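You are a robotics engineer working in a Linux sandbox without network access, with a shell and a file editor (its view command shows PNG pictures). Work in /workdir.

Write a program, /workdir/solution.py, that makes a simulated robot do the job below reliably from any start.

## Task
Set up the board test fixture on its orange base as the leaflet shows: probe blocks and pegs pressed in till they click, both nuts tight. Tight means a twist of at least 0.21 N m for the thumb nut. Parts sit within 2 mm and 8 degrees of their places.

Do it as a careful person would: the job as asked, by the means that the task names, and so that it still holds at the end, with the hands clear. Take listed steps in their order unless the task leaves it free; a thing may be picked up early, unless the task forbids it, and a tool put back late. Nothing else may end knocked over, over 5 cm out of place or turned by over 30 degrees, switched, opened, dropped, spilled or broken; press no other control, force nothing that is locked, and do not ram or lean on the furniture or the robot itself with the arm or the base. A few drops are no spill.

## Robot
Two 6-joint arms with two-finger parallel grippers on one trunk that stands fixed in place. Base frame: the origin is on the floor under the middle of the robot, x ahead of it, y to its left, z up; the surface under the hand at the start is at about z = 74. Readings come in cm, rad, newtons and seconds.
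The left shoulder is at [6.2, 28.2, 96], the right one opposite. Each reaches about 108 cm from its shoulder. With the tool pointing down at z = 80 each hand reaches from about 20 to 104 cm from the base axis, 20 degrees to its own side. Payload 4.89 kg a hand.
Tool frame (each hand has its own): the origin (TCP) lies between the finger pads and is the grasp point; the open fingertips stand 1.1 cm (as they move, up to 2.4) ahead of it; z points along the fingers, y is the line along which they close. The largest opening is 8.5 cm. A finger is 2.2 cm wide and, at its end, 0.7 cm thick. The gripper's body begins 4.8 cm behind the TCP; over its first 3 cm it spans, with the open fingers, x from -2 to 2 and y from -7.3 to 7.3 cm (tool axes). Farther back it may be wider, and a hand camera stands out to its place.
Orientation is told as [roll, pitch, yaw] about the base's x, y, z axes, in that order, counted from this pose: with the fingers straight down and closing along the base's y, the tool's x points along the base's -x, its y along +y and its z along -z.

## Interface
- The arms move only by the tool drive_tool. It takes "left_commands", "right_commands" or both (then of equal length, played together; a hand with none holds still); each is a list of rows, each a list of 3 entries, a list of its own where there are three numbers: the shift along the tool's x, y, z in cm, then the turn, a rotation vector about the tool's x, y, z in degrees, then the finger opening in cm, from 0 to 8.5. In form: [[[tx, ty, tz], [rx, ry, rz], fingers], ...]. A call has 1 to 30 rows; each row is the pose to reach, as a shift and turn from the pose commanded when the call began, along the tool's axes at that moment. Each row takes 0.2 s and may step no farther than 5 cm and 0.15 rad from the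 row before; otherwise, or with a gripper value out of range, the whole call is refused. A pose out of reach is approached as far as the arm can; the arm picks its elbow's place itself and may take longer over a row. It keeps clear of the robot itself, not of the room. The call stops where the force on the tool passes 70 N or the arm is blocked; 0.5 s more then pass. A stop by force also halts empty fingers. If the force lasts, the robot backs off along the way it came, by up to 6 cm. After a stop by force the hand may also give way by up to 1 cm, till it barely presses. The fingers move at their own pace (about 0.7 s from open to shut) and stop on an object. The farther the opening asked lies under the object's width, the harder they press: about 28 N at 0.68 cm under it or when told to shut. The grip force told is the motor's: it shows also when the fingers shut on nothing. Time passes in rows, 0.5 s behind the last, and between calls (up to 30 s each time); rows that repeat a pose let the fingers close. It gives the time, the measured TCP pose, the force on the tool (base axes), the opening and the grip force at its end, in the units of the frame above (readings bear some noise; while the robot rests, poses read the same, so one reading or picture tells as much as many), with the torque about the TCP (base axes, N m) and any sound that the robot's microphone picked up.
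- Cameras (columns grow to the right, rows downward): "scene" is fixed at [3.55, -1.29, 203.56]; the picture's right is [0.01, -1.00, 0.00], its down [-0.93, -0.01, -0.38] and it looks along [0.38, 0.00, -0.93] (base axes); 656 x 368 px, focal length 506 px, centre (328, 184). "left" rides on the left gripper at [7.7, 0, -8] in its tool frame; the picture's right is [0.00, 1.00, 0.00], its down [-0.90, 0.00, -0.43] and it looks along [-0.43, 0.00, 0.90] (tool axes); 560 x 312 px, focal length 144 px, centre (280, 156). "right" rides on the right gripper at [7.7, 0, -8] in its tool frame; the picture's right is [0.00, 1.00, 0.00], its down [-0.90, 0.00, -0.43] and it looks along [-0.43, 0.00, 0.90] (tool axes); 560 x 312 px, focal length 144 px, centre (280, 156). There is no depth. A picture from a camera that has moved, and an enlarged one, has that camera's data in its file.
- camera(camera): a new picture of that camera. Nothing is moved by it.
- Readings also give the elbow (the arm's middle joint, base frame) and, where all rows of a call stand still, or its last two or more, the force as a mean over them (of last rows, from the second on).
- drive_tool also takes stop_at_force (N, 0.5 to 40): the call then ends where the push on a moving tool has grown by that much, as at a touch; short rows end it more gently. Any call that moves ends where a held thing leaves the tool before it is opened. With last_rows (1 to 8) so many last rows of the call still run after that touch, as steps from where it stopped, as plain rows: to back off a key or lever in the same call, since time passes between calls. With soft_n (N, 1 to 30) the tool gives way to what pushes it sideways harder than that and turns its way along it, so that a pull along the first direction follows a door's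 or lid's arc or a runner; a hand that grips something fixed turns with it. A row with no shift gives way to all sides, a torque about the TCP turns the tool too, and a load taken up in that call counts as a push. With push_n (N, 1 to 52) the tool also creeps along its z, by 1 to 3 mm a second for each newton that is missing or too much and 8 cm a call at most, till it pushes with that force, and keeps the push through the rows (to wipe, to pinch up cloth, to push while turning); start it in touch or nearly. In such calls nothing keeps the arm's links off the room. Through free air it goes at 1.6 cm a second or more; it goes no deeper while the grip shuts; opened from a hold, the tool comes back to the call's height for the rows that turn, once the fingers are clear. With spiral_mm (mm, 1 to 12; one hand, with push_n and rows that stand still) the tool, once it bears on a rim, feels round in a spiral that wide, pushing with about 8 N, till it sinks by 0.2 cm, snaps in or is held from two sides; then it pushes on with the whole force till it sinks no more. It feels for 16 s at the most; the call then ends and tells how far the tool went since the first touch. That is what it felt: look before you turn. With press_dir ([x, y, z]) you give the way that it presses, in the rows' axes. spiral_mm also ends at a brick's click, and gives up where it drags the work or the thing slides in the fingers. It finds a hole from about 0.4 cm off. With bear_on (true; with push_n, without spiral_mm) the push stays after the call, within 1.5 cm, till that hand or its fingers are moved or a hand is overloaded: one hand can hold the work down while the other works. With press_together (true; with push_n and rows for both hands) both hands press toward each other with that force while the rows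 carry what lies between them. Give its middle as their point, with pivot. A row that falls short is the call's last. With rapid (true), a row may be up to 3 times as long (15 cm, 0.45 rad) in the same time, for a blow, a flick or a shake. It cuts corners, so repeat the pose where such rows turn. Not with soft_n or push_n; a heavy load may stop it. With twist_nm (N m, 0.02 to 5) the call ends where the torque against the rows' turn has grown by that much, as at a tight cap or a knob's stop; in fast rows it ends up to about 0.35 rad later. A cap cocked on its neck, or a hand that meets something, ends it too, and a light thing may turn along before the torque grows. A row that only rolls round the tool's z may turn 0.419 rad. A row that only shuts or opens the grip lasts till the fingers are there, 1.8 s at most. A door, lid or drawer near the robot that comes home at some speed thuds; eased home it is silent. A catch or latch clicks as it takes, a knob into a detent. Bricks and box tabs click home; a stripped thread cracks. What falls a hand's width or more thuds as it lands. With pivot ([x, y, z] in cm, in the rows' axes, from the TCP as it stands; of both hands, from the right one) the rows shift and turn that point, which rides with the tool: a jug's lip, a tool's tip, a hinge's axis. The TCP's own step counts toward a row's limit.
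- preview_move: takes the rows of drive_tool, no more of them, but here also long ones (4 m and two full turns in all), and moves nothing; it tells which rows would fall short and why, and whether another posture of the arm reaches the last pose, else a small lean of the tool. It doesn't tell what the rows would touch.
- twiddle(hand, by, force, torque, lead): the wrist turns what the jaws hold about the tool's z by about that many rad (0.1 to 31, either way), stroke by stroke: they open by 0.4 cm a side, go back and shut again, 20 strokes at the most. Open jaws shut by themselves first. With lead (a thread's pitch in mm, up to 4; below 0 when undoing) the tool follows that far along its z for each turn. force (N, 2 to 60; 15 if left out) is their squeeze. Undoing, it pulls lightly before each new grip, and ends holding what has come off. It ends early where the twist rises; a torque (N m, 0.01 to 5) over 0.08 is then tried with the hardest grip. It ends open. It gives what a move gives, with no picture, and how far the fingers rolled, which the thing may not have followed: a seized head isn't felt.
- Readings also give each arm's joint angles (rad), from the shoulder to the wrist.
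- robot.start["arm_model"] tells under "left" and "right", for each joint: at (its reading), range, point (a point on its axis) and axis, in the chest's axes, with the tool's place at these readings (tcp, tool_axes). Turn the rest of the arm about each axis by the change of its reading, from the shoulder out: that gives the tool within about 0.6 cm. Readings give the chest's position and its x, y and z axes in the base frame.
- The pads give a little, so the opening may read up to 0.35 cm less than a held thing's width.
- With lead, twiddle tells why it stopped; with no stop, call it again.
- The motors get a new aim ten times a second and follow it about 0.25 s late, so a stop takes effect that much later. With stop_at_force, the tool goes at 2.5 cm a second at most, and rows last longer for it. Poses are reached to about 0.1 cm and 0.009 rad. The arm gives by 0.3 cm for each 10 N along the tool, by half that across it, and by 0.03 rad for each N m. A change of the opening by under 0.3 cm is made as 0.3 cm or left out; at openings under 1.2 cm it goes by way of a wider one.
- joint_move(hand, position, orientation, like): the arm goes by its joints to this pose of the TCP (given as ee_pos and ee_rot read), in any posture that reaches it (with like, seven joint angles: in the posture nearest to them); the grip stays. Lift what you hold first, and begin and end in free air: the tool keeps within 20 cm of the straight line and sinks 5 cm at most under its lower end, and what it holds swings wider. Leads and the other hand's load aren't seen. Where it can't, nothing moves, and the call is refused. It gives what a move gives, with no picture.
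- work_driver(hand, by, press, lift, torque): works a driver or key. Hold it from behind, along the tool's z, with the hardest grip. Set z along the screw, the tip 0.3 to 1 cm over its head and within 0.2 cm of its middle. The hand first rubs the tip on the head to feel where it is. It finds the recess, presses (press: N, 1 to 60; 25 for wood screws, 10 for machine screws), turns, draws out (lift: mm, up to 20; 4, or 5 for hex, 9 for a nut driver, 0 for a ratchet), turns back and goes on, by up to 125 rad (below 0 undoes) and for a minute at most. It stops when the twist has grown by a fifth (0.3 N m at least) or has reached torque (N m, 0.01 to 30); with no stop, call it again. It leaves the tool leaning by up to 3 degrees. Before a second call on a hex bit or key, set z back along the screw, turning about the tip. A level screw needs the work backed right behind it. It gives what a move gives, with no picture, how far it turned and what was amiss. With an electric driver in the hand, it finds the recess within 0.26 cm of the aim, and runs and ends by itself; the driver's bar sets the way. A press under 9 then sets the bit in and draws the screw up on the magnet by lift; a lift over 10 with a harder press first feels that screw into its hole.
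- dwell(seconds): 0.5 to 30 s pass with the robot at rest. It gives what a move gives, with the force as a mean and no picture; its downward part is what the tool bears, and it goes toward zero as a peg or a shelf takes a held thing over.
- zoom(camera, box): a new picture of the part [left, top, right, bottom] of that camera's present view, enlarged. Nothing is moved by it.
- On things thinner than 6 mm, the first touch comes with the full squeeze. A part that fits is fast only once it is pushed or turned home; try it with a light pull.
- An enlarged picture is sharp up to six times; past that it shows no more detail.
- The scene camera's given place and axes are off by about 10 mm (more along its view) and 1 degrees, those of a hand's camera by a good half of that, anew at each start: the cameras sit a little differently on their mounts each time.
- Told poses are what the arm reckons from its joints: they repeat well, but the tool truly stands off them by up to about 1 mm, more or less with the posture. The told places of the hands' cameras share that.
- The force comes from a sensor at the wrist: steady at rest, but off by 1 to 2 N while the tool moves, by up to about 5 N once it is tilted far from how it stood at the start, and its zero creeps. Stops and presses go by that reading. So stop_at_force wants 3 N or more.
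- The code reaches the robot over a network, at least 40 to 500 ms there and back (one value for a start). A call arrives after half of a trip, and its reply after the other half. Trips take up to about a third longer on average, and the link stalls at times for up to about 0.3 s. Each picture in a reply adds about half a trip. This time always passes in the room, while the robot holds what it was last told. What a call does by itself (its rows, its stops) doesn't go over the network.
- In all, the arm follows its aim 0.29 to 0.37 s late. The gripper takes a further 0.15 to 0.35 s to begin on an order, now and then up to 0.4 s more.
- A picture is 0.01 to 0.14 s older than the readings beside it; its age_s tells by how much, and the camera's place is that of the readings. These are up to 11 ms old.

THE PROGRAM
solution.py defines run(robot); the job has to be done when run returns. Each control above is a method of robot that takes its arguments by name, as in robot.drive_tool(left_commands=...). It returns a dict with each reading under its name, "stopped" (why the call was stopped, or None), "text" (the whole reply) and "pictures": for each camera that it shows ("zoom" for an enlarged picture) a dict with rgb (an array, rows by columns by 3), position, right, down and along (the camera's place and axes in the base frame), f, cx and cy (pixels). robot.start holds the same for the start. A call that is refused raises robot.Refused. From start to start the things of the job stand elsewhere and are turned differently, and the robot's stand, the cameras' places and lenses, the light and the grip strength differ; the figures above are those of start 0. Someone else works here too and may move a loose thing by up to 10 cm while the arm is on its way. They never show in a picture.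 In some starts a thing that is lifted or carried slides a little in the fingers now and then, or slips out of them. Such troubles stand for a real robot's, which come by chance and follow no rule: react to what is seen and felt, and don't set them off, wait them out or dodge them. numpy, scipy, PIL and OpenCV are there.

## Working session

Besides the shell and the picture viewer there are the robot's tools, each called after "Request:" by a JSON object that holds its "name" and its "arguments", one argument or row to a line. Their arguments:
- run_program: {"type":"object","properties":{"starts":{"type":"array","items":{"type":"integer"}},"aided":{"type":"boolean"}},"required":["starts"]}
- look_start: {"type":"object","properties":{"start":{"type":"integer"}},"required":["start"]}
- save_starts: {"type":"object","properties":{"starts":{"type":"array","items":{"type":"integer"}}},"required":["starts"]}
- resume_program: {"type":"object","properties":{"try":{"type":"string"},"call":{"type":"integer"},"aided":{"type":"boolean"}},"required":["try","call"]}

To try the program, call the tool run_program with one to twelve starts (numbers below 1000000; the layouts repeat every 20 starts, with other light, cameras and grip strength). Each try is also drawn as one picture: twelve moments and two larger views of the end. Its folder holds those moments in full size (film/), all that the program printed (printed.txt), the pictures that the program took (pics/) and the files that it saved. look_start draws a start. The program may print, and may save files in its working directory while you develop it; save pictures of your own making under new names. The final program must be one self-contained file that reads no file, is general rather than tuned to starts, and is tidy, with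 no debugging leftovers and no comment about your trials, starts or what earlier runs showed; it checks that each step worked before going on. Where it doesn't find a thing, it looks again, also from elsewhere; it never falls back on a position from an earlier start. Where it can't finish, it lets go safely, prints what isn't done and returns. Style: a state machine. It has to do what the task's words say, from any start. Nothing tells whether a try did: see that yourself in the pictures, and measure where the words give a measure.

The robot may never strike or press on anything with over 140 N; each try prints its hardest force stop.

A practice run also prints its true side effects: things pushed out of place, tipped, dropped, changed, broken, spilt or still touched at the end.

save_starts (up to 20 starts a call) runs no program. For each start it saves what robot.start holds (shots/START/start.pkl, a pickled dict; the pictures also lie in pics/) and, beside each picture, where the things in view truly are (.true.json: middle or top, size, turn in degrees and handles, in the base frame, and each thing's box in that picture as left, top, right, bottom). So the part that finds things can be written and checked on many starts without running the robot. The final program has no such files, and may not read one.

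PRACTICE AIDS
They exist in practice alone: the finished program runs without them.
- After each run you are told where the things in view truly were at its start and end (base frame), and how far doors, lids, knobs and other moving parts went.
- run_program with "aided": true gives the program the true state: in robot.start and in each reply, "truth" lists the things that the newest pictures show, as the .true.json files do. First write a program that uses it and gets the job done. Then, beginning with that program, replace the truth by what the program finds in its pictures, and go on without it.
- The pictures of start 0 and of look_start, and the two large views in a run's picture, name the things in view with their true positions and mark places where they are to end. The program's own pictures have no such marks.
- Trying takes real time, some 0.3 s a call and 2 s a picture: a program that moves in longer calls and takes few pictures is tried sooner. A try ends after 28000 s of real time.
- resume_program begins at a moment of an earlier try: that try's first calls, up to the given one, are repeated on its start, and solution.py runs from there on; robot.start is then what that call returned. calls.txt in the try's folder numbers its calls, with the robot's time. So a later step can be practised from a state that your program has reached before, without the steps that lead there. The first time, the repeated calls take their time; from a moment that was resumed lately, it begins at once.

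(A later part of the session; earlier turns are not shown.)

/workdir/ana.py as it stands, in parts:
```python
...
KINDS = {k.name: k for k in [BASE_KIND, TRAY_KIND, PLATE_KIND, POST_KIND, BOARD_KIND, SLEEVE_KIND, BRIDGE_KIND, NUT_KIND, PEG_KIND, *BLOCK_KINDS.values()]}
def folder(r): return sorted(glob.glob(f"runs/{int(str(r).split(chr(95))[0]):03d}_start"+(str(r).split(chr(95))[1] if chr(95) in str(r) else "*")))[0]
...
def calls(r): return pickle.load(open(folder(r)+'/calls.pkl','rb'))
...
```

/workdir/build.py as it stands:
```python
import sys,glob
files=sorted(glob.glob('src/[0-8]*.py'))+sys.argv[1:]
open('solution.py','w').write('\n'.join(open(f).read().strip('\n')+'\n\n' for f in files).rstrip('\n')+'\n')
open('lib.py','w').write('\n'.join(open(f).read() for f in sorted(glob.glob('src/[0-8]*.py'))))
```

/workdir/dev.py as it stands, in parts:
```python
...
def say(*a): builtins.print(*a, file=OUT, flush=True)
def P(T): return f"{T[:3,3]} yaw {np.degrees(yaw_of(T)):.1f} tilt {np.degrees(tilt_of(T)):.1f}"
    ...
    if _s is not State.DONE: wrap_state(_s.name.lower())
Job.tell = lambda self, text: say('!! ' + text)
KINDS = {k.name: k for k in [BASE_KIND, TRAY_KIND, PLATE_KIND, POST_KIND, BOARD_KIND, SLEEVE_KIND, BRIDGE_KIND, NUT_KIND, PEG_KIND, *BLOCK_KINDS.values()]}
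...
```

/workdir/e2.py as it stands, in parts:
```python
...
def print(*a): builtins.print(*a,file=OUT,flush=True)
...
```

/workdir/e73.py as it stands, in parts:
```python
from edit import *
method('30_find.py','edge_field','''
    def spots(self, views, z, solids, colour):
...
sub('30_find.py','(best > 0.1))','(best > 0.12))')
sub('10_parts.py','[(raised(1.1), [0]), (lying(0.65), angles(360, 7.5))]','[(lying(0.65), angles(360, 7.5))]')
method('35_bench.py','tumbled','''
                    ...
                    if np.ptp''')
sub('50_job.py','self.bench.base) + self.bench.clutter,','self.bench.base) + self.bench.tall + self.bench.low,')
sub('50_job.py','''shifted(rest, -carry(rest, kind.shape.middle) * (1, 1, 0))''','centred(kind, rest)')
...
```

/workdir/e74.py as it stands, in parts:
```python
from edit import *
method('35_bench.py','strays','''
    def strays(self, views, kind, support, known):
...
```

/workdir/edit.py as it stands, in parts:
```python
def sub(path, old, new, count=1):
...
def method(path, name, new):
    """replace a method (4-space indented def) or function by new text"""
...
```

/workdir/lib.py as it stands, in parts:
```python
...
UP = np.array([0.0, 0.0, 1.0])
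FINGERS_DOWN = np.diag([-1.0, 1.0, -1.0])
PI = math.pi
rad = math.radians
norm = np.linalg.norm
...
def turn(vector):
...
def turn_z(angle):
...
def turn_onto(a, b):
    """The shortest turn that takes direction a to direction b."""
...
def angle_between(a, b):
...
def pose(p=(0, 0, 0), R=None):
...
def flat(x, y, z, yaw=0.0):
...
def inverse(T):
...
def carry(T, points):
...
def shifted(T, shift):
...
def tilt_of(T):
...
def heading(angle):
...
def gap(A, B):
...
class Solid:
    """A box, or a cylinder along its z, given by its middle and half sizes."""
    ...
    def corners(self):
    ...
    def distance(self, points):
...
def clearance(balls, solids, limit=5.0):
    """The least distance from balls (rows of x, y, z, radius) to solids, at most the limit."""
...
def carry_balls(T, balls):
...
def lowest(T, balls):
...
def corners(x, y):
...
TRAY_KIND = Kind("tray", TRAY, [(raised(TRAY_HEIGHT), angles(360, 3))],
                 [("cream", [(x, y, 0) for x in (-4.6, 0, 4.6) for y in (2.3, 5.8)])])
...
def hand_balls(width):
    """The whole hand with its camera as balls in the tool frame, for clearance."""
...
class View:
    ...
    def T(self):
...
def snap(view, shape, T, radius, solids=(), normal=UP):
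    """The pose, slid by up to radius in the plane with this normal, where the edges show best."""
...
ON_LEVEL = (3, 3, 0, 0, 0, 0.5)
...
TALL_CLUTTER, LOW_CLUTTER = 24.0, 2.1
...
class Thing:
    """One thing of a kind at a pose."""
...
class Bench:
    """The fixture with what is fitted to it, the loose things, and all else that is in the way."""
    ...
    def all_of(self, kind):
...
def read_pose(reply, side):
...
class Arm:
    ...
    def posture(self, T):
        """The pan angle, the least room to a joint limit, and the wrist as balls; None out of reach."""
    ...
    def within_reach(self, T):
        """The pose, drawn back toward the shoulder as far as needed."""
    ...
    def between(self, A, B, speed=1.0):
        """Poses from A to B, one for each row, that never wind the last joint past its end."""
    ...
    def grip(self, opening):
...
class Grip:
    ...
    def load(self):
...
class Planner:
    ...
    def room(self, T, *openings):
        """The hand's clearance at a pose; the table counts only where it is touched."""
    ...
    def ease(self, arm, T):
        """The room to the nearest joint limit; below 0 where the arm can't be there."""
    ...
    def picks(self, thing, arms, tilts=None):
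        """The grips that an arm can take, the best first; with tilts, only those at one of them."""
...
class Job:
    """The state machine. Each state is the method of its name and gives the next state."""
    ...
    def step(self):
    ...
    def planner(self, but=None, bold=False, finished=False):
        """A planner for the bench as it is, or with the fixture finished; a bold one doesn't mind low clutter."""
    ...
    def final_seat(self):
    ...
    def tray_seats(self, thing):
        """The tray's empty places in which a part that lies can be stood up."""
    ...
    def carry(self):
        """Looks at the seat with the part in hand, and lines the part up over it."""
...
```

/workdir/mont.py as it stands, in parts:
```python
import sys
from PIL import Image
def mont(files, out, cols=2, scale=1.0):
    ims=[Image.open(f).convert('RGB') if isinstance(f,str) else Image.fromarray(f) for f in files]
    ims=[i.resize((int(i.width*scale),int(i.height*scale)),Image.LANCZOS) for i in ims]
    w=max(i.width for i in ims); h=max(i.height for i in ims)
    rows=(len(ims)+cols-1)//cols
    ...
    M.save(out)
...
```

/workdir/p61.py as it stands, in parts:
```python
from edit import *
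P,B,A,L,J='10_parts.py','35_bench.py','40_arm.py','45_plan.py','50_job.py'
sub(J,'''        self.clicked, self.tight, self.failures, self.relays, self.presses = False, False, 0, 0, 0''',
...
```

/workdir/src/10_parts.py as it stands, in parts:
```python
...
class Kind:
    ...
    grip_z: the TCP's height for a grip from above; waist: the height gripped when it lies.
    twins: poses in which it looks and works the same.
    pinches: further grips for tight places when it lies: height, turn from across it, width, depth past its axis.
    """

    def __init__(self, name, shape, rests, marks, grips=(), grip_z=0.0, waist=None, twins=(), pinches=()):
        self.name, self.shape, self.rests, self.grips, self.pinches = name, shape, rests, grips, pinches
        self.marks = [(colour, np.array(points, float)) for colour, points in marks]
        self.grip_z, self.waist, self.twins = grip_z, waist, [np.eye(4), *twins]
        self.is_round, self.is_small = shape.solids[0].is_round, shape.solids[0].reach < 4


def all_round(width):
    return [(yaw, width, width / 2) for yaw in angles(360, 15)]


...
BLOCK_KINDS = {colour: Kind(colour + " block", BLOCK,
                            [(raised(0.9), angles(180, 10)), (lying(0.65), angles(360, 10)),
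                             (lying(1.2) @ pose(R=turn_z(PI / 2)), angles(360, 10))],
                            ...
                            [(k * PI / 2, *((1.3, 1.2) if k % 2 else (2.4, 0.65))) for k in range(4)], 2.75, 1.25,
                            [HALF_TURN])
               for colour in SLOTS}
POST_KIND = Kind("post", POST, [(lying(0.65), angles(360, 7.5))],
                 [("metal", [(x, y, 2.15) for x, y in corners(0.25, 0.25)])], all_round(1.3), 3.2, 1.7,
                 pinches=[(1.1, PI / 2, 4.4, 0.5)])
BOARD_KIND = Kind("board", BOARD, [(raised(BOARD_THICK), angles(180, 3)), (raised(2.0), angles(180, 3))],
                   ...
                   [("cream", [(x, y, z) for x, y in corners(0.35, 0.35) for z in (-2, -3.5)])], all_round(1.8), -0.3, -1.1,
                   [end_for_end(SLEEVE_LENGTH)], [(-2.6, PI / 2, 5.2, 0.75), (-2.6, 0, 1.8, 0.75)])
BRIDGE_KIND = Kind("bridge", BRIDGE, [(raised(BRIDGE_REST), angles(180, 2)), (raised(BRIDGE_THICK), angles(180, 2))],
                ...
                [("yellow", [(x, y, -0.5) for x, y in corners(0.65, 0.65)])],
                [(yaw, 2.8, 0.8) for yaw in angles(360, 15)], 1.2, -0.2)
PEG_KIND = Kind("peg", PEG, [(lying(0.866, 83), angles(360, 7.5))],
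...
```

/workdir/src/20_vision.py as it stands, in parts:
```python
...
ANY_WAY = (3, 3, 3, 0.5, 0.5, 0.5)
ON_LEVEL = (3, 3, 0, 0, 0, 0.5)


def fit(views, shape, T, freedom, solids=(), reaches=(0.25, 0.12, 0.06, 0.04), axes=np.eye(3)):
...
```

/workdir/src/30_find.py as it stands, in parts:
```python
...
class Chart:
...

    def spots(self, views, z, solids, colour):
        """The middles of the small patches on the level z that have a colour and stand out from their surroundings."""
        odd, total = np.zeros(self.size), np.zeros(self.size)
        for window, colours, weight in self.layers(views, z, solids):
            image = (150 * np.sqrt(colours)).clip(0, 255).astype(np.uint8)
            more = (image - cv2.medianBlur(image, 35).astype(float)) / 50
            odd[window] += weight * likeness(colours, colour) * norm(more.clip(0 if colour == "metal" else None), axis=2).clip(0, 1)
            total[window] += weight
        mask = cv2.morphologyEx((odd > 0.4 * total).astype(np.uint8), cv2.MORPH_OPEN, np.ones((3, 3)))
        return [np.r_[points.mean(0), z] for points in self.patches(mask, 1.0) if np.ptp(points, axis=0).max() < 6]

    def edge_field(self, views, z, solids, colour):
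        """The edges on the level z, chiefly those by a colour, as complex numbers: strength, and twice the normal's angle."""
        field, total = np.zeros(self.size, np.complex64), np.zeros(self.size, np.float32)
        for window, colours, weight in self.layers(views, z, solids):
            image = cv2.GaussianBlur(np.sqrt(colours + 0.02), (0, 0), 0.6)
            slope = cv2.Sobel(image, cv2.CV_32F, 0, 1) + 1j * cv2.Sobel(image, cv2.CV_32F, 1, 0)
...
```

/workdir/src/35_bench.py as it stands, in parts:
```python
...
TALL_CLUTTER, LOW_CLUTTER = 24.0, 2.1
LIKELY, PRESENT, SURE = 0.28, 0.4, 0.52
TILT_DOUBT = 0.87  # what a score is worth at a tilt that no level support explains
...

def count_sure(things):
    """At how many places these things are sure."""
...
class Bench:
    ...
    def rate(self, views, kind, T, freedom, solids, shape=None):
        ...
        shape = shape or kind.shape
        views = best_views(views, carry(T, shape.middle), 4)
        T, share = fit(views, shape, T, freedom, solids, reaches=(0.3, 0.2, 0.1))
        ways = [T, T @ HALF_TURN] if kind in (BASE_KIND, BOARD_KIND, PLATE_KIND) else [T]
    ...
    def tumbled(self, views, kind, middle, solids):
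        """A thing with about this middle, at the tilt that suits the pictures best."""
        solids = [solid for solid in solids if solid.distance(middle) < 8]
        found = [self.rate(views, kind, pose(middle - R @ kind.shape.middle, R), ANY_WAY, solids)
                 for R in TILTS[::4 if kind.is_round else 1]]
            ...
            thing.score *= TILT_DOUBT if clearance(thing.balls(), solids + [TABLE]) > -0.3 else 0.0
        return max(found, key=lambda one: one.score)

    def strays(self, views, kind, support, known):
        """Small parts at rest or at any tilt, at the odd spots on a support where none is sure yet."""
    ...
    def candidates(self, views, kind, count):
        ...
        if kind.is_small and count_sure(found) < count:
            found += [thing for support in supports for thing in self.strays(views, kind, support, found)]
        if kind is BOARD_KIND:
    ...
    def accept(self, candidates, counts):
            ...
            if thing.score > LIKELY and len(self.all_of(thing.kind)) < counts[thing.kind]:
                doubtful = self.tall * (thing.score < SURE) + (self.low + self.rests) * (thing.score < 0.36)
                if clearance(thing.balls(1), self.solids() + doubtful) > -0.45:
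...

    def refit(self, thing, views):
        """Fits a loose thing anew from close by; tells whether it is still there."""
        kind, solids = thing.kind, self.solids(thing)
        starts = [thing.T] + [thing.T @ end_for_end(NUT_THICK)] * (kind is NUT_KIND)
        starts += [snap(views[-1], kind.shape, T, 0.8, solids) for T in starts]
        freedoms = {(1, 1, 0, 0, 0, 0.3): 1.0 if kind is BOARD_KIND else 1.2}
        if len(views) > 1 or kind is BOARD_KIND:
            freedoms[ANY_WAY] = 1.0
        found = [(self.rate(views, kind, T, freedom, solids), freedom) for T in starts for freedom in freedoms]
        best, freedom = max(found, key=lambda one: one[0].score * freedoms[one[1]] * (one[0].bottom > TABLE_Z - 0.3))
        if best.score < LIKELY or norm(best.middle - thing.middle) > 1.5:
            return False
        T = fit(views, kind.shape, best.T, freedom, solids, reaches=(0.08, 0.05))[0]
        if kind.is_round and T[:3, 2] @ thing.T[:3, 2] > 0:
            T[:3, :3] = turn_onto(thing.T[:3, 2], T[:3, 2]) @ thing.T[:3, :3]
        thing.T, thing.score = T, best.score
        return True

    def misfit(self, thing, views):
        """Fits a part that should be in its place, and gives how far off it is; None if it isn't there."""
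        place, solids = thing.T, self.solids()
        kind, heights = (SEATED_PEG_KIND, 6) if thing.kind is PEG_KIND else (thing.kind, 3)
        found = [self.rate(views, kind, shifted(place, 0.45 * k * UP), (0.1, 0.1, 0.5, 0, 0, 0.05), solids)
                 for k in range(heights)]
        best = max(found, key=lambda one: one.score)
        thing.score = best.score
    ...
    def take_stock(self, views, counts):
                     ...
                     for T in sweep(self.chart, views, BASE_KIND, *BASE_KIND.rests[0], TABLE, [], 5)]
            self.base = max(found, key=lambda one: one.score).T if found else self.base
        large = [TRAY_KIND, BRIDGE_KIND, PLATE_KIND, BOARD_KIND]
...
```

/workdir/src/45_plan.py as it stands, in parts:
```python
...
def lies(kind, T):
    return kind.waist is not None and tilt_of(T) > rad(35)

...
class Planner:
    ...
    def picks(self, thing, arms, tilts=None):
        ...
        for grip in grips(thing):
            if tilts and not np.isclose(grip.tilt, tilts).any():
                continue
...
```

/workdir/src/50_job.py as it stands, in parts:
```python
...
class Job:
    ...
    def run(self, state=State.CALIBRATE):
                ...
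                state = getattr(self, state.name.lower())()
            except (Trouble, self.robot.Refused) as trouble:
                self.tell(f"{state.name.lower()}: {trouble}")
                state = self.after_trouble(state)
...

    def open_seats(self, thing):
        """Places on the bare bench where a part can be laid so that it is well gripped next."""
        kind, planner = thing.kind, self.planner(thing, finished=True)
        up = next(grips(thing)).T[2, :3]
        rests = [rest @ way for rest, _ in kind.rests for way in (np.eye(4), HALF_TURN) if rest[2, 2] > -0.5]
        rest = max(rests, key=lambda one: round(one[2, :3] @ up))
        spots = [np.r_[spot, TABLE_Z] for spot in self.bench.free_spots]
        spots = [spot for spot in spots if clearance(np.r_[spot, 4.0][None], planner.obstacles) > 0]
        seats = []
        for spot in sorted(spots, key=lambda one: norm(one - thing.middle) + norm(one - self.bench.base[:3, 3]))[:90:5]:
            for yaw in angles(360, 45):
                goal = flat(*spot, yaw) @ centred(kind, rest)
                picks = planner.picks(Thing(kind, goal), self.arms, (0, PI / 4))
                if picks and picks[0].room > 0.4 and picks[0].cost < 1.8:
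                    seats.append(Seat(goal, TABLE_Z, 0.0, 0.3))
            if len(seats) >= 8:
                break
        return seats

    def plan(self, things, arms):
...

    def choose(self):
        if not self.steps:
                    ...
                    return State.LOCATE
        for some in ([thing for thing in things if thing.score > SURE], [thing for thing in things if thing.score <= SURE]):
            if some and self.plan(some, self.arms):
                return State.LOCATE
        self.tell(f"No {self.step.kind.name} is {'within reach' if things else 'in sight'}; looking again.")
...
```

```bash
cd /workdir; cat > e75.py <<'E'
from edit import *
method('30_find.py','spots','''
    def spots(self, views, z, solids, colour):
        """The small patches of a colour on the level z that stand out from their surroundings, the boldest first."""
        odd, total = np.zeros(self.size), np.zeros(self.size)
        for window, colours, weight in self.layers(views, z, solids):
            image = (150 * np.sqrt(colours)).clip(0, 255).astype(np.uint8)
            more = (image - cv2.medianBlur(image, 35).astype(float)) / 30
            boldness = np.maximum(more.mean(2) * (-1 if colour == "dark" else 1), 3 * more.std(2))
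            odd[window] += weight * likeness(colours, colour) * boldness.clip(0, 1)
            total[window] += weight
        odd /= np.maximum(total, 1e-6)
        mask = cv2.morphologyEx((odd > 0.5).astype(np.uint8), cv2.MORPH_OPEN, np.ones((3, 3)))
        patches = [points for points in self.patches(mask, 1.0) if np.ptp(points, axis=0).max() < 6]
        patches.sort(key=lambda points: -odd[tuple(self.cells(points).T)].mean())
        return [np.r_[points.mean(0), z] for points in patches]
''')
method('35_bench.py','strays','''
    def strays(self, views, kind, known):
        """Small parts, at rest or at any tilt, at the odd spots where none is sure yet."""
        solids, found = self.solids(), []
        for support in self.supports():
            top = support.corners()[:, 2].max()
            spots = self.chart.part(support.corners(), 2).spots(views, top + 0.9, solids, kind.marks[0][0])
            spots = [spot for spot in spots if support.distance(spot) < 1.5
                     and all(solid.distance(spot) > 0 for solid in solids + self.tall)
                     and not any(thing.score > SURE and norm((thing.middle - spot)[:2]) < 1.5 for thing in known)]
            for spot in spots[:8]:
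                places = [flat(*spot[:2], top, yaw) @ centred(kind, rest) for rest, yaws in kind.rests for yaw in yaws[::2]]
                found.append((best_of(self.rate(views, kind, T, ON_LEVEL, solids) for T in places), spot))
        found.sort(key=lambda one: -one[0].score)
        return [thing for thing, _ in found] + [self.tumbled(views, kind, spot, solids) for _, spot in found[:3]]
''')
sub('35_bench.py','''            found += [thing for support in supports for thing in self.strays(views, kind, support, found)]''','''            found += self.strays(views, kind, found)''')
sub('35_bench.py','''        solids = [solid for solid in solids if solid.distance(middle) < 8]
''','')
sub('35_bench.py','''        views = best_views(views, carry(T, shape.middle), 4)
''','''        middle = carry(T, shape.middle)
        views = best_views(views, middle, 4)
        solids = [solid for solid in solids if norm(solid.T[:3, 3] - middle) < solid.reach + shape.solids[0].reach + 9]
''')
sub('35_bench.py','''        return max(found, key=lambda one: one.score)

    def strays''','''        return best_of(found)

    def strays''')
sub('35_bench.py','max(found, key=lambda one: one.score).T','best_of(found).T')
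sub('35_bench.py','best = max(found, key=lambda one: one.score)','best = best_of(found)')
sub('35_bench.py','''def count_sure(''','''def best_of(things):
    return max(things, key=lambda thing: thing.score)


def count_sure(''')
E
python e75.py; python build.py;  time bash two.sh t65.py post,23_40,23_51,23_57 | sort
```

```text
23_40 119 blue block 15s 0.48(e0.1 t65/30)   next 0.25 [63. -1. 79.]
23_41 242 post 4s 0.66(e0.1 t0/0) 0.65(e0.1 t0/0) 0.63(e0.1 t0/0) 0.59(e0.1 t90/90)   next 0.45 [56. 12. 77.]
23_41 301 post 20s 0.55(e0.3 t90/90) 0.55(e0.1 t0/0) 0.38?[ 47. -32.  75.] MISSED [[57.8, 7.9, 74.7]] next 0.33 [53. -8. 77.]
23_41 383 post 22s 0.71(e0.1 t90/90) 0.39?[56. -8. 77.] MISSED [[57.8, 7.9, 74.7]] next 0.37 [53. 12. 77.]
23_44 219 post 1s 0.71(e0.1 t0/0) 0.68(e0.0 t0/0) 0.66(e0.0 t0/0) 0.65(e0.1 t0/0)   None
23_44 275 post 4s 0.73(e0.1 t90/90) 0.60(e0.1 t0/0) 0.59(e0.0 t0/0)   next 0.43 [ 50. -26.  75.]
23_44 336 post 26s 0.62(e0.3 t90/90) 0.39?[53.  9. 77.] MISSED [[76.0, 13.4, 78.7]] next 0.37 [ 51. -11.  77.]
23_45 468 post 17s 0.69(e0.0 t0/0) 0.66(e0.0 t0/0) 0.65(e0.0 t0/0) 0.45(e0.4 t90/90)   next 0.41 [54. 14. 77.]
23_45 541 post 24s 0.68(e0.1 t90/90) 0.60(e0.4 t90/90)   next 0.30 [77. 56. 75.]
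23_46 337 post 1s 0.65(e0.1 t0/0) 0.58(e0.1 t0/0) 0.57(e0.1 t0/0) 0.54(e0.1 t0/0)   None
23_46 398 post 4s 0.66(e0.1 t0/0) 0.65(e0.1 t0/0) 0.57(e0.2 t90/90)   next 0.35 [ 56. -16.  77.]
23_46 462 post 22s 0.67(e0.2 t90/90) 0.53(e0.4 t90/90)   next 0.42 [97. 20. 75.]
23_49 188 post 4s 0.61(e0.0 t0/0) 0.61(e0.1 t90/90) 0.61(e0.1 t0/0) 0.57(e0.0 t0/0)   next 0.32 [37. 14. 77.]
23_49 270 post 23s 0.57(e0.1 t90/90)   next 0.28 [67. 56. 75.]
23_51 101 blue block 24s 0.68(e0.1 t90/90)   next 0.46 [54.  7. 78.]
23_54 361 post 4s 0.71(e0.1 t0/0) 0.64(e0.0 t0/0) 0.55(e0.2 t90/90)   next 0.33 [50.  7. 77.]
23_57 117 green block 17s 0.62(e0.1 t38/38)   next 0.37 [55. 58. 76.]
real	2m16.107s
user	3m53.565s
sys	0m0.260s
```

```bash
cd /workdir; awk '/^ +#[0-9]+ /{n=substr($1,2)+0} n>=118 && n<=140' runs/023_start46/log.txt | cut -c1-230 | head -50; cat > t70.py <<'E'
from ana import *
def job_at(run,call):
    f=folder(run); S=pickle.load(open(f+'/snap.pkl','rb')); k=max(n for n in S if n<=call); s=S[k]
    class F: start=pickle.load(open(f+'/start.pkl','rb'))
    j=Job(F); j.tell=print
    for a,(off,g),(aim,op) in zip(j.arms,s['lens'],s['aims']): a.lens.offset,a.lens.gains=off,g; a.T=a.aim=aim; a.opening=a.width=op
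    b=j.bench=Bench(pose((*(s['chart']+(36,48)),77.2))); b.base=s['base']
    b.fitted=[Thing(KINDS[n],T) for n,T in s['fitted']]; b.loose=[Thing(KINDS[n],T,sc) for n,T,sc in s['loose']]
    b.tall,b.low=([Solid(T,h) for T,h in s['clutter'] if (h[2]>LOW_CLUTTER)==q] for q in (True,False)); b.free_spots=s['free']; b.rests=[Solid(T,h) for T,h in s.get('rests',[])]
    j.steps=j.steps[len(j.steps)-s['steps']:]; return j
E
```

```text
      #118 drive_tool 1  t=204 r p=[63.55 12.62 81.87] F=[-0.5 -0.6 -1.4] Mz=0.09 w=2.41 g=24 
      #119 drive_tool 11 {'stop_at_force': 7} t=207 r p=[63.46 12.59 80.64] F=[-1.2 -0.7  1.3] Mz=0.10 w=2.41 g=24 
      #120 drive_tool 1  t=208 r p=[63.45 12.59 80.64] F=[-0.8 -0.4 -0.3] Mz=0.11 w=2.41 g=24 
      #121 drive_tool 1  t=210 r p=[63.45 12.59 80.64] F=[-0.7 -0.3 -1.1] Mz=0.12 w=3.33 g=0 
      #122 drive_tool 3  t=212 r p=[63.38 14.42 83.71] F=[-0.8 -0.4 -1.2] Mz=0.10 w=3.33 g=0 
== choose [red block 0] t=212 cpu=34 call=122
    plan: True right red block at [63.52 11.02 78.65] tilt 0 w 2.4 open 3.2 cost 1.57 final True [69.59 -3.71 77.2 ]
== locate [red block 0] t=212 cpu=34 call=122
!! locate: there is no place to look from
== recover [red block 0] t=212 cpu=34 call=122
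      #123 dwell 0 {'seconds': 1.0} t=214 r p=[63.4  14.39 83.72] F=[-0.5 -0.7 -0.8] Mz=0.08 w=3.33 g=0 
      #124 drive_tool 1  t=215 r p=[63.4  14.39 83.72] F=[-0.7 -0.4 -0.9] Mz=0.09 w=3.33 g=0 
      #125 drive_tool 3  t=217 r p=[63.34 16.12 86.84] F=[-0.9 -0.5 -1. ] Mz=0.10 w=3.26 g=0 
== survey [red block 0] t=217 cpu=34 call=125
      #126 drive_tool 21  t=218 r p=[63.33 16.11 86.81] F=[-0.8 -0.4 -1.1] Mz=0.10 w=3.26 g=0 
!! survey: the right arm fell short of its aim
== recover [red block 0] t=218 cpu=35 call=126
      #127 dwell 0 {'seconds': 1.0} t=220 r p=[63.34 16.11 86.81] F=[-0.7 -0.2 -1.1] Mz=0.10 w=3.26 g=0 
      #128 drive_tool 1  t=221 r p=[63.33 16.11 86.81] F=[-0.9 -0.3 -1.3] Mz=0.11 w=3.26 g=0 
      #129 drive_tool 3  t=222 r p=[63.24 16.16 87.11] F=[-0.6 -0.5 -1.2] Mz=0.10 w=3.33 g=0 
== survey [red block 0] t=222 cpu=35 call=129
      #130 drive_tool 21  t=223 r p=[63.11 15.98 89.24] F=[-1.  -0.5 -0.9] Mz=0.10 w=3.26 g=0 
!! survey: the right arm fell short of its aim
== recover [red block 0] t=223 cpu=35 call=130
      #131 dwell 0 {'seconds': 1.0} t=225 r p=[63.12 15.98 89.22] F=[-0.5 -0.5 -1.2] Mz=0.07 w=3.26 g=0 
      #132 drive_tool 1  t=226 r p=[63.12 15.98 89.22] F=[-0.6 -0.2 -0.8] Mz=0.07 w=3.26 g=0 
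      #133 drive_tool 3  t=227 r p=[63.03 16.09 89.56] F=[-0.9 -0.4 -1.2] Mz=0.10 w=3.26 g=0 
== survey [red block 0] t=227 cpu=35 call=133
      #134 drive_tool 21  t=228 r p=[62.89 16.02 90.77] F=[-0.6  0.2 -1. ] Mz=0.08 w=3.26 g=0 
!! survey: the right arm fell short of its aim
== recover [red block 0] t=228 cpu=35 call=134
      #135 dwell 0 {'seconds': 1.0} t=230 r p=[62.9  16.02 90.77] F=[-0.3 -0.3 -1.1] Mz=0.07 w=3.26 g=0 
      #136 drive_tool 1  t=231 r p=[62.9  16.02 90.78] F=[-0.7 -0.1 -1.2] Mz=0.09 w=3.26 g=0 
      #137 drive_tool 3  t=232 r p=[62.82 16.05 91.08] F=[-0.5 -0.2 -1.4] Mz=0.08 w=3.33 g=0 
== survey [red block 0] t=232 cpu=35 call=137
      #138 drive_tool 20  t=234 r p=[62.77 15.99 92.17] F=[-1.  -0.6 -0.8] Mz=0.12 w=3.26 g=0 
!! survey: the right arm fell short of its aim
== recover [red block 0] t=234 cpu=36 call=138
      #139 dwell 0 {'seconds': 1.0} t=236 r p=[62.77 16.   92.15] F=[-1.  -0.4 -0.9] Mz=0.12 w=3.26 g=0 
      #140 drive_tool 1  t=236 r p=[62.77 16.   92.15] F=[-0.6 -0.6 -1. ] Mz=0.09 w=3.26 g=0 
```

```bash
cd /workdir; cat > t71.py <<'E'
from t70 import *
C={c['n']:c for c in calls('23_46')}; j=job_at('23_46',122); a=j.arms[1]; print(a.ranges.T)
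for n in (120,122,125,126,130,134,138,142):
    c=C[n]; T=read_pose(c,'right'); p=a.posture(T)
    print(n,T[:3,3],T[:3,2],np.array(c['right_joint angles']),c['right_elbow'],c['left_ee_pos'],p and (round(p[0],2),round(p[1],2),round(p[3],2),round(clearance(p[2],a.keep_out),1)),j.planner().ease(a,T))
print(C[126]['text'][-600:])
E
python t71.py
```

```text
[[-2.97 -1.66  0.03 -1.15 -2.97 -3.05]
 [ 2.97  1.95  2.86  4.76  2.97  3.05]]
120 [63.45 12.59 80.64] [ 0.   -0.5  -0.86] [0.71 1.17 0.   0.59 1.4  1.96 2.35] [35.31, -16.0, 112.49] [37.96, 49.95, 104.08] (0.71, np.float64(0.55), 2.35, 4.4) 0.5031136756703419
122 [63.38 14.42 83.71] [ 0.   -0.5  -0.86] [0.72 1.22 0.   0.41 1.26 1.96 2.37] [35.4, -14.99, 110.61] [37.97, 49.95, 104.07] (0.72, np.float64(0.38), 2.36, 3.9) 0.3312562532387961
125 [63.34 16.12 86.84] [ 0.   -0.5  -0.87] [0.74 1.36 0.   0.04 1.04 1.95 2.38] [36.29, -13.49, 104.81] [37.96, 49.94, 104.08] None -1.0
126 [63.33 16.11 86.81] [ 0.   -0.5  -0.87] [0.74 1.36 0.   0.04 1.04 1.95 2.38] [36.29, -13.49, 104.81] [37.97, 49.95, 104.08] None -1.0
130 [63.11 15.98 89.24] [ 0.01 -0.49 -0.87] [0.74 1.33 0.   0.04 1.01 1.95 2.38] [36.1, -13.7, 105.99] [37.95, 49.95, 104.09] None -1.0
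134 [62.89 16.02 90.77] [ 0.01 -0.48 -0.87] [0.74 1.32 0.   0.02 1.   1.95 2.38] [35.89, -13.69, 106.51] [37.96, 49.95, 104.08] None -1.0
138 [62.77 15.99 92.17] [ 0.02 -0.48 -0.88] [0.74 1.31 0.   0.02 0.99 1.95 2.37] [35.79, -13.8, 107.19] [37.96, 49.95, 104.08] None -1.0
142 [75.1   4.1  90.99] [ 0.  0. -1.] [0.43 0.91 0.   0.85 1.75 1.57 0.42] [36.11, -27.48, 122.21] [37.96, 49.94, 104.08] (0.43, np.float64(0.81), 0.42, 5.0) 0.7624994009102077
t_ee_pos: [63.33, 16.11, 86.81]
right_ee_rot: [0.004, -0.522, -1.569]
right_wrist_force: [-0.8, -0.4, -1.1]
right_ft_torque: [-0.01, -0.09, 0.1]
right_width: 3.26
right_grasp_force: 0.2
right_joint angles: [0.738, 1.361, 0.0, 0.04, 1.037, 1.951, 2.379]
right_elbow: [36.29, -13.49, 104.81]
right hand out of reach, approached as far as the arm can: row 1 (row 1: joint 3 at its end (1 is at the shoulder); short by 4.3 cm and 0.0 rad)
right joints allow a turn about the tool's z of: [0.524, -5.411]
chest position: [-0.01, 0.02, 95.99]
chest axes: [[1.0, 0.0, 0.0], [0.0, 1.0, 0.0], [0.0, 0.0, 1.0]]
```

```bash
cd /workdir; cat > t71.py <<'E'
from t70 import *
j=job_at('23_45',199); th=j.bench.all_of(j.step.kind)[0]; print(P(th.T),P(j.bench.base),P(j.bench.all_of(TRAY_KIND)[0].T))
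pl=j.planner(th); picks=pl.picks(th,j.arms)
for g in picks:
    G=g.G; out=[]
    for seat in [j.final_seat()]+j.tray_seats(th):
        for way in th.kind.twins:
            tool=seat.T@way@G; short=max(0,seat.floor+.12-lowest(tool,hand_balls(g.width))); low=shifted(tool,short*UP)
            out.append(f"s{short:.1f} z{tool[2,2]:.1f} e{pl.ease(g.arm,low):.1f} r{pl.room(low,g.width,g.width+.8):.1f}")
    print(g.arm.side,np.degrees(g.tilt).round(),g.width,round(g.cost,2),' | '.join(out))
E
python t71.py
```

```text
[43.93 12.27 74.65] yaw 90.0 tilt 90.0 [65.24  4.89 77.2 ] yaw 92.3 tilt 0.0 [61.19 27.12 77.9 ] yaw 1.2 tilt 0.0
right 45.0 2.4 0.02 s0.4 z-0.7 e0.6 r-0.5 | s0.4 z-0.7 e1.1 r-1.6 | s0.4 z-0.7 e-1.0 r-0.0 | s0.4 z-0.7 e1.0 r-0.3
right 60.0 2.4 0.02 s2.1 z-0.5 e0.3 r-2.3 | s2.1 z-0.5 e1.0 r-0.4 | s2.1 z-0.5 e-1.0 r0.5 | s2.1 z-0.5 e0.9 r-1.3
right 90.0 2.4 0.02 s8.2 z-0.0 e-1.0 r-1.7 | s8.2 z-0.0 e-1.0 r0.4 | s8.2 z-0.0 e-1.0 r0.5 | s8.2 z-0.0 e-1.0 r0.6
right 75.0 2.4 0.02 s5.4 z-0.3 e-1.0 r-1.8 | s5.4 z-0.3 e-1.0 r-0.2 | s5.4 z-0.3 e-1.0 r0.6 | s5.4 z-0.3 e-1.0 r-0.2
right 90.0 2.4 0.02 s8.9 z-0.0 e-1.0 r-1.7 | s8.9 z-0.0 e-1.0 r0.4 | s8.9 z-0.0 e-1.0 r0.5 | s8.9 z-0.0 e-1.0 r0.6
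right 90.0 2.4 0.03 s9.6 z-0.0 e-1.0 r-1.7 | s9.6 z-0.0 e-1.0 r0.4 | s9.6 z-0.0 e-1.0 r0.5 | s9.6 z-0.0 e-1.0 r0.6
right 90.0 2.4 0.33 s4.0 z-0.0 e-1.0 r-3.2 | s4.0 z-0.0 e-1.0 r-0.1 | s4.0 z-0.0 e-1.0 r0.1 | s4.0 z-0.0 e-1.0 r-1.0
right 90.0 2.4 0.34 s4.7 z-0.0 e-1.0 r-3.2 | s4.7 z-0.0 e-1.0 r-0.1 | s4.7 z-0.0 e-1.0 r0.1 | s4.7 z-0.0 e-1.0 r-1.0
right 90.0 2.4 0.34 s5.4 z-0.0 e-1.0 r-3.2 | s5.4 z-0.0 e-1.0 r-0.1 | s5.4 z-0.0 e-1.0 r0.1 | s5.4 z-0.0 e-1.0 r-1.0
left 120.0 2.4 0.39 s13.9 z0.5 e-1.0 r-3.0 | s13.9 z0.5 e-1.0 r-0.0 | s13.9 z0.5 e-1.0 r0.6 | s13.9 z0.5 e-1.0 r0.6
left 90.0 2.4 0.39 s5.4 z-0.0 e-1.0 r-3.2 | s5.4 z-0.0 e-1.0 r-0.1 | s5.4 z-0.0 e-1.0 r0.1 | s5.4 z-0.0 e0.8 r-1.0
left 90.0 2.4 0.39 s9.6 z-0.0 e-1.0 r-1.7 | s9.6 z-0.0 e-1.0 r0.4 | s9.6 z-0.0 e-1.0 r0.5 | s9.6 z-0.0 e-0.1 r0.6
left 105.0 2.4 0.39 s8.8 z0.3 e-1.0 r-3.4 | s8.8 z0.3 e-1.0 r-0.2 | s8.8 z0.3 e0.2 r0.6 | s8.8 z0.3 e-1.0 r-1.1
left 90.0 2.4 0.4 s4.7 z-0.0 e-1.0 r-3.2 | s4.7 z-0.0 e-1.0 r-0.1 | s4.7 z-0.0 e-1.0 r0.1 | s4.7 z-0.0 e0.8 r-1.0
left 90.0 2.4 0.4 s8.9 z-0.0 e-1.0 r-1.7 | s8.9 z-0.0 e-1.0 r0.4 | s8.9 z-0.0 e-1.0 r0.5 | s8.9 z-0.0 e-0.1 r0.6
left 75.0 2.4 0.4 s5.4 z-0.3 e-1.0 r-1.8 | s5.4 z-0.3 e-1.0 r-0.2 | s5.4 z-0.3 e0.2 r0.6 | s5.4 z-0.3 e0.3 r-0.2
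left 60.0 2.4 0.4 s2.1 z-0.5 e0.3 r-2.3 | s2.1 z-0.5 e0.4 r-0.4 | s2.1 z-0.5 e0.4 r0.5 | s2.1 z-0.5 e0.6 r-1.3
left 90.0 2.4 0.4 s4.0 z-0.0 e-1.0 r-3.2 | s4.0 z-0.0 e-1.0 r-0.1 | s4.0 z-0.0 e-1.0 r0.1 | s4.0 z-0.0 e0.8 r-1.0
left 90.0 2.4 0.4 s8.2 z-0.0 e-1.0 r-1.7 | s8.2 z-0.0 e-1.0 r0.4 | s8.2 z-0.0 e-1.0 r0.5 | s8.2 z-0.0 e-0.1 r0.6
left 45.0 2.4 0.4 s0.4 z-0.7 e0.6 r-0.5 | s0.4 z-0.7 e0.6 r-1.6 | s0.4 z-0.7 e0.6 r-0.0 | s0.4 z-0.7 e0.8 r-0.3
left 135.0 2.4 0.41 s18.6 z0.7 e-1.0 r-3.1 | s18.6 z0.7 e-1.0 r-1.1 | s18.6 z0.7 e-1.0 r0.6 | s18.6 z0.7 e-1.0 r0.6
right 60.0 2.4 0.63 s0.5 z-0.5 e0.3 r-3.5 | s0.5 z-0.5 e1.0 r-0.4 | s0.5 z-0.5 e-1.0 r-0.3 | s0.5 z-0.5 e0.7 r-1.3
right 75.0 2.4 0.63 s1.7 z-0.3 e-1.0 r-3.4 | s1.7 z-0.3 e-1.0 r-0.2 | s1.7 z-0.3 e-1.0 r-0.3 | s1.7 z-0.3 e-1.0 r-1.1
left 120.0 2.4 0.69 s13.9 z0.5 e-1.0 r-3.0 | s13.9 z0.5 e-1.0 r-1.4 | s13.9 z0.5 e-1.0 r-0.2 | s13.9 z0.5 e-1.0 r0.6
left 105.0 2.4 0.7 s11.8 z0.3 e-1.0 r-2.3 | s11.8 z0.3 e-1.0 r0.6 | s11.8 z0.3 e0.2 r0.1 | s11.8 z0.3 e-1.0 r0.6
left 75.0 2.4 0.7 s1.7 z-0.3 e-1.0 r-3.4 | s1.7 z-0.3 e-1.0 r-0.2 | s1.7 z-0.3 e0.2 r-0.3 | s1.7 z-0.3 e1.0 r-1.1
left 60.0 2.4 0.7 s0.5 z-0.5 e0.3 r-3.5 | s0.5 z-0.5 e0.4 r-0.4 | s0.5 z-0.5 e0.4 r-0.3 | s0.5 z-0.5 e1.1 r-1.3
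left 135.0 2.4 0.71 s18.6 z0.7 e-1.0 r-3.1 | s18.6 z0.7 e-1.0 r-0.8 | s18.6 z0.7 e-1.0 r0.6 | s18.6 z0.7 e-1.0 r0.6
```

```bash
cd /workdir; cat > e76.py <<'E'
from edit import *
method('35_bench.py','refit','''
    def refit(self, thing, views):
        """Fits a loose thing anew from close by; tells whether it is still there."""
        kind, solids = thing.kind, self.solids(thing)
        starts = [thing.T] + [thing.T @ flip for flip in kind.flips]
        starts += [snap(views[-1], kind.shape, T, 0.8, solids) for T in starts]
        at_rest = kind is not BOARD_KIND and any(abs(tilt_of(thing.T) - tilt_of(rest)) < 0.003 for rest, _ in kind.rests)
        found = [(self.rate(views, kind, T, SLID, solids), SLID) for T in starts]
        if len(views) > 1 or kind is BOARD_KIND:
            found += [(self.rate(views, kind, T, ANY_WAY, solids), ANY_WAY) for T in starts]
        if len(views) > 1 and kind.is_small and all(one.score < SURE for one, _ in found):
            found.append((self.tumbled(views, kind, thing.middle, solids), ANY_WAY))
        best, freedom = max(found, key=lambda one: one[0].score * (one[0].bottom > TABLE_Z - 0.3)
                            * (1.2 if one[1] is SLID and (at_rest or thing.score == SEATED) else 1.0))
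        if best.score < THERE or norm(best.middle - thing.middle) > 1.5:
            return False
        T = fit(views, kind.shape, best.T, freedom, solids, reaches=(0.08, 0.05))[0]
        if kind.is_round and T[:3, 2] @ thing.T[:3, 2] > 0:
            T[:3, :3] = turn_onto(thing.T[:3, 2], T[:3, 2]) @ thing.T[:3, :3]
        thing.T, thing.score = T, best.score
        return True
'''.replace('(at_rest or thing.score == SEATED)','at_rest').replace("any(abs(tilt_of(thing.T) - tilt_of(rest)) < 0.003 for rest, _ in kind.rests)","kind.rests_as(thing.T)"))
sub('35_bench.py','LIKELY, PRESENT, SURE = 0.28, 0.4, 0.52','LIKELY, THERE, PRESENT, SURE = 0.28, 0.36, 0.4, 0.52')
sub('35_bench.py','(thing.score < 0.36)','(thing.score < THERE)')
sub('20_vision.py','''ON_LEVEL = (3, 3, 0, 0, 0, 0.5)
''','''ON_LEVEL = (3, 3, 0, 0, 0, 0.5)
SLID = (1, 1, 0, 0, 0, 0.3)
''')
sub('10_parts.py','''twins=(), pinches=()):
''','''twins=(), flips=(), pinches=()):
''')
sub('10_parts.py','''    twins: poses in which it looks and works the same.
''','''    twins: poses in which it looks and works the same; flips: poses in which it only looks much the same.
''')
sub('10_parts.py','''self.grip_z, self.waist, self.twins = grip_z, waist, [np.eye(4), *twins]
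''','''self.grip_z, self.waist, self.twins, self.flips = grip_z, waist, [np.eye(4), *twins], flips
''')
sub('10_parts.py','''shape.solids[0].reach < 4
''','''shape.solids[0].reach < 4

    def rests_as(self, T):
        """Whether a thing at this pose stands upright or lies as it does on a level top."""
        return any(abs(tilt_of(T) - tilt) < 0.003 for tilt in [0.0] + [tilt_of(rest) for rest, _ in self.rests])
''')
sub('10_parts.py','''                            [HALF_TURN])
''','''                            [HALF_TURN], [end_for_end(-1.95)], [(0.78, PI / 2, 3.3, 0.5)])
''')
sub('10_parts.py','''                 pinches=[(1.1, PI / 2, 4.4, 0.5)])''','''                 flips=[end_for_end(-POST_HEIGHT)], pinches=[(1.1, PI / 2, 4.4, 0.5)])''')
sub('10_parts.py','''[end_for_end(SLEEVE_LENGTH)], [(-2.6''','''[end_for_end(SLEEVE_LENGTH)], pinches=[(-2.6''')
sub('10_parts.py','''for yaw in angles(360, 15)], 1.2, -0.2)''','''for yaw in angles(360, 15)], 1.2, -0.2, flips=[end_for_end(NUT_THICK)])''')
sub('10_parts.py','(raised(0.9), angles(180, 10))','(raised(0.85), angles(180, 10))')
method('45_plan.py','grips','''
def corner_grips(thing, T):
    """Slanting grips with a corner of the pads, by which a thing that lies can be stood up."""
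    kind = thing.kind
    for (roll, width, depth), side, tilt in itertools.product(kind.grips, (1, -1), angles(150, 15)[2:]):
        down = -side * heading(roll)
        R = turn_z(roll) @ FINGERS_DOWN @ turn((0, side * tilt, 0))
        if -T[2, :3] @ down > (0.98 if kind.is_round else 0.7) * math.sin(tilt_of(T)) and -T[2, :3] @ R[:, 2] > 0.45:
            edge = R[:, 0] * (1 if R[:, 0] @ down >= 0 else -1)
            slant, depth = max(abs(tilt - PI / 2), 0.01), depth - 0.12
            along = math.copysign(1, edge[2]) * min(1.1, depth / math.tan(2 * slant))
            for shift in (0, -0.7, 0.7) if slant < 0.1 else (0,):
                corner = depth * down + (kind.waist + along + shift) * UP
                yield Grip(thing, T, pose(corner - 1.1 * edge - fingertip(width) * R[:, 2], R), width, tilt)


def pinches(thing, T):
    """Grips from straight above on a thing that lies, for tight places."""
    spin = PI / 2 * round(math.atan2(T[2, 1], T[2, 0]) / (PI / 2))
    down = turn_onto(heading(spin), T[2, :3]) @ turn_z(spin) @ turn((0, -PI / 2, 0))
    for (z, across, width, depth), roll, shift in itertools.product(thing.kind.pinches, (0, PI), (0, -0.4, 0.4, -0.75, 0.75)):
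        R = down @ turn_z(across + roll)
        yield Grip(thing, T, pose(z * UP + shift * R[:, 0] + (depth - fingertip(width)) * R[:, 2], R), width, PI + abs(shift))


def grips(thing):
    """The grips that suit how a thing rests."""
    kind = thing.kind
    if kind is NUT_KIND and tilt_of(thing.T) > rad(145):
        yield from righting_grips(thing)
        return
    for T in [thing.T @ twin for twin in kind.twins if twin is not HALF_TURN]:
        if tilt_of(T) < rad(50):
            for roll, width, _ in kind.grips:
                yield Grip(thing, T, pose((0, 0, kind.grip_z), turn_z(roll) @ FINGERS_DOWN), width, 0.0)
        if lies(kind, T):
            T = T @ pose(R=turn_z(math.atan2(T[2, 1], T[2, 0]))) if kind.is_round else T
            yield from pinches(thing, T)
            yield from corner_grips(thing, T)
''')
sub('45_plan.py','return kind.waist is not None and tilt_of(T) > rad(35)','return kind.is_small and tilt_of(T) > rad(25 if kind.shape is BLOCK else 35)')
method('45_plan.py','route','''
    def clear(self, poses, balls, margin):
        return all(lowest(T, balls) > TABLE_Z + margin and clearance(carry_balls(T, balls), self.obstacles, margin) >= margin
                   for T in poses)

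    def route(self, arm, start, goal, balls):
        """Corners of the lowest clear way up, across and down; None if there is none.

        A stretched arm draws back as it rises. Failing all else, the way may begin where the arm is cramped.
        """
        way_out = None
        for z in max(start[2, 3], goal[2, 3]) + np.r_[0:9:1.0, 9:30:3.0]:
            ends = [arm.within_reach(shifted(T, (z - T[2, 3]) * UP)) for T in (start, goal)]
            poses = [ends[0]] + arm.between(*ends, speed=0.4)
            slants = [T for foot, end in zip((start, goal), ends) if norm((end - foot)[:2, 3]) > 0.1
                      for T in arm.between(foot, end, 0.2)]
            if self.clear(poses, balls, 1.0) and self.clear(slants, balls, 0.3):
                corners = [T for T, end in zip(ends, (start, goal)) if gap(T, end) > 0.05] + [goal]
                cramped = [self.ease(arm, T) < -0.03 for T in poses[::-2]]
                if not any(cramped):
                    return corners
                if way_out is None and cramped == sorted(cramped) and not cramped[0] and self.ease(arm, start) < 0:
                    way_out = corners
        return way_out
''')
method('50_job.py','open_seats','''
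    def open_seats(self, thing):
        """Places on the bare bench where a part can be laid so that it is well gripped and fitted next."""
        kind, now, later = thing.kind, self.planner(thing), self.planner(thing, finished=True)

        def handy(goal):
            laid = Thing(kind, goal)
            picks = [grip for grip in later.picks(laid, self.arms, angles(50, 15)) if grip.room > 0.4 and grip.cost < 1.8]
            return picks and (kind is not self.step.kind or now.transfers(picks[:4], [self.final_seat()] + self.tray_seats(laid)))

        spots = [np.r_[spot, TABLE_Z] for spot in self.bench.free_spots]
        spots = [spot for spot in spots if clearance(np.r_[spot, 4.0][None], later.obstacles) > 0]
        spots.sort(key=lambda spot: norm(spot - thing.middle) + norm(spot - self.bench.base[:3, 3]))
        seats = []
        for rest in [rest @ twin for rest, _ in kind.rests for twin in kind.twins if (rest @ twin)[2, 2] > -0.5]:
            goals = (flat(*spot, yaw) @ centred(kind, rest) for spot in spots[:90:5] for yaw in angles(360, 45))
            seats += [Seat(goal, TABLE_Z, 0.0, 0.3) for goal in itertools.islice(filter(handy, goals), 10)]
        return seats
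''')
sub('45_plan.py','if tilts and not np.isclose','if tilts is not None and not np.isclose')
sub('50_job.py','''        for some in ([thing for thing in things if thing.score > SURE], [thing for thing in things if thing.score <= SURE]):
            if some and self.plan(some, self.arms):
''','''        for _, some in itertools.groupby(sorted(things, key=self.rank), self.rank):
            if self.plan(list(some), self.arms):
''')
sub('50_job.py','''    def choose(self):''','''    def rank(self, thing):
        """Parts that lie on the fixture are taken first, and doubtful ones last."""
        on_base = (np.abs(carry(inverse(self.bench.base), thing.middle)[:2]) < BASE.solids[0].half[:2]).all()
        return 2 if thing.score < SURE else 0 if on_base else 1

    def choose(self):''')
sub('50_job.py','''            except (Trouble, self.robot.Refused) as trouble:
''','''            except Exception as trouble:  # whatever it is, the robot has to back off and let go safely
''')
E
python e76.py; python build.py
python - <<'E'
s=open('/workdir/dev.py').read()
s=s.replace("Job.tell = lambda self, text: say('!! ' + text)","""import sys
def _tell(self, text):
    say('!! ' + text)
    e = sys.exc_info()[1]
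    if e is not None and not isinstance(e, Trouble): say(traceback.format_exc())
Job.tell = _tell""")
open('/workdir/dev.py','w').write(s)
E
cat > t72.py <<'E'
from t61 import *
from t65 import D as DD
import time
S=collections.defaultdict(list)
for e in D[int(sys.argv[1])::2]:
    if e['kind'] in('board','bridge','peg','sleeve') and tilt_of(e['T'])>-1 and np.random.rand()<.7: continue
    V,b,th=setup(e); t0=time.time(); T0=th.T
    th.T=T0=next((T for n,T in e['views'][-1]['loose'] if n==e['kind'] and gap(T,e['T'])<2.9),th.T)
    ok=b.refit(th,V); key=e['kind'].split()[-1]+(' lying' if tilt_of(T0)>.5 else '')+(' FALSE' if e['aided'] and not e['truth'] and e['kind']=='post' else '')
    S[key].append(th.score if ok else 0)
    if angle_between(th.T[:3,2],T0[:3,2])>.06 or gap(th.T,T0)>.3 or (ok and 'FALSE' in key): print(e['run'],e['n'],key,P(T0),'->',P(th.T),'%.2f'%th.score,e['truth'] and (e['truth']['centre'],e['truth']['tilt']))
for k,v in sorted(S.items()): print(k,len(v),np.sort(v)[:8],np.median(v).round(2))
E
time bash two.sh t72.py
```

```text
23_41 362 post lying [60.18  3.92 74.65] yaw -179.9 tilt 90.0 -> [61.97  3.88 74.65] yaw -179.6 tilt 90.0 0.46 ([60.5, 3.6, 74.7], 90)
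23_55 653 nut lying [60.68  3.93 77.2 ] yaw -8.9 tilt 180.0 -> [60.69  4.04 77.27] yaw -8.9 tilt 175.8 0.57 None
22_22 176 post [51.74 13.6  77.9 ] yaw 83.7 tilt 0.0 -> [51.53 13.51 78.1 ] yaw 83.7 tilt 2.4 0.51 ([51.6, 13.5, 79.0], 0)
22_28 182 post [67.39 23.71 77.9 ] yaw 89.5 tilt 0.0 -> [67.22 23.61 78.15] yaw 89.5 tilt 3.4 0.57 ([67.4, 23.7, 79.0], 0)
block 51 [0.61 0.65 0.66 0.69 0.69 0.69 0.7  0.7 ] 0.75
block lying 8 [0.5  0.56 0.56 0.66 0.68 0.68 0.69 0.69] 0.67
board 6 [0.81 0.85 0.85 0.85 0.88 0.89] 0.85
bridge 1 [0.86] 0.86
nut 14 [0.63 0.65 0.66 0.66 0.68 0.68 0.69 0.69] 0.69
nut lying 2 [0.57 0.7 ] 0.63
peg lying 12 [0.54 0.56 0.56 0.57 0.58 0.6  0.63 0.66] 0.62
post 42 [0.46 0.47 0.51 0.51 0.52 0.52 0.52 0.53] 0.57
post lying 1 [0.46] 0.46
post lying FALSE 5 [0 0 0 0 0] 0.0
sleeve 3 [0.68 0.74 0.82] 0.74
23_41 381 post lying [49.55 26.35 74.65] yaw -90.0 tilt 90.0 -> [49.56 28.73 74.65] yaw -90.5 tilt 90.0 0.51 ([49.5, 27.7, 74.6], 90)
22_28 203 post [62.81 23.76 77.9 ] yaw 89.5 tilt 0.0 -> [62.68 23.66 78.17] yaw 89.5 tilt 1.7 0.56 ([62.8, 23.7, 79.0], 0)
block 53 [0.63 0.64 0.64 0.67 0.68 0.68 0.68 0.68] 0.75
block lying 8 [0.56 0.64 0.66 0.66 0.67 0.7  0.72 0.74] 0.67
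board 1 [0.86] 0.86
bridge 1 [0.84] 0.84
nut 14 [0.5  0.58 0.61 0.61 0.63 0.65 0.68 0.68] 0.68
nut lying 2 [0.49 0.57] 0.53
peg lying 9 [0.52 0.55 0.57 0.58 0.61 0.63 0.66 0.66] 0.61
post 44 [0.4  0.44 0.47 0.47 0.49 0.49 0.49 0.5 ] 0.56
post lying 1 [0.51] 0.51
post lying FALSE 3 [0 0 0] 0.0
sleeve 4 [0.67 0.69 0.75 0.79] 0.72
real	0m54.800s
user	1m44.107s
sys	0m1.144s
```

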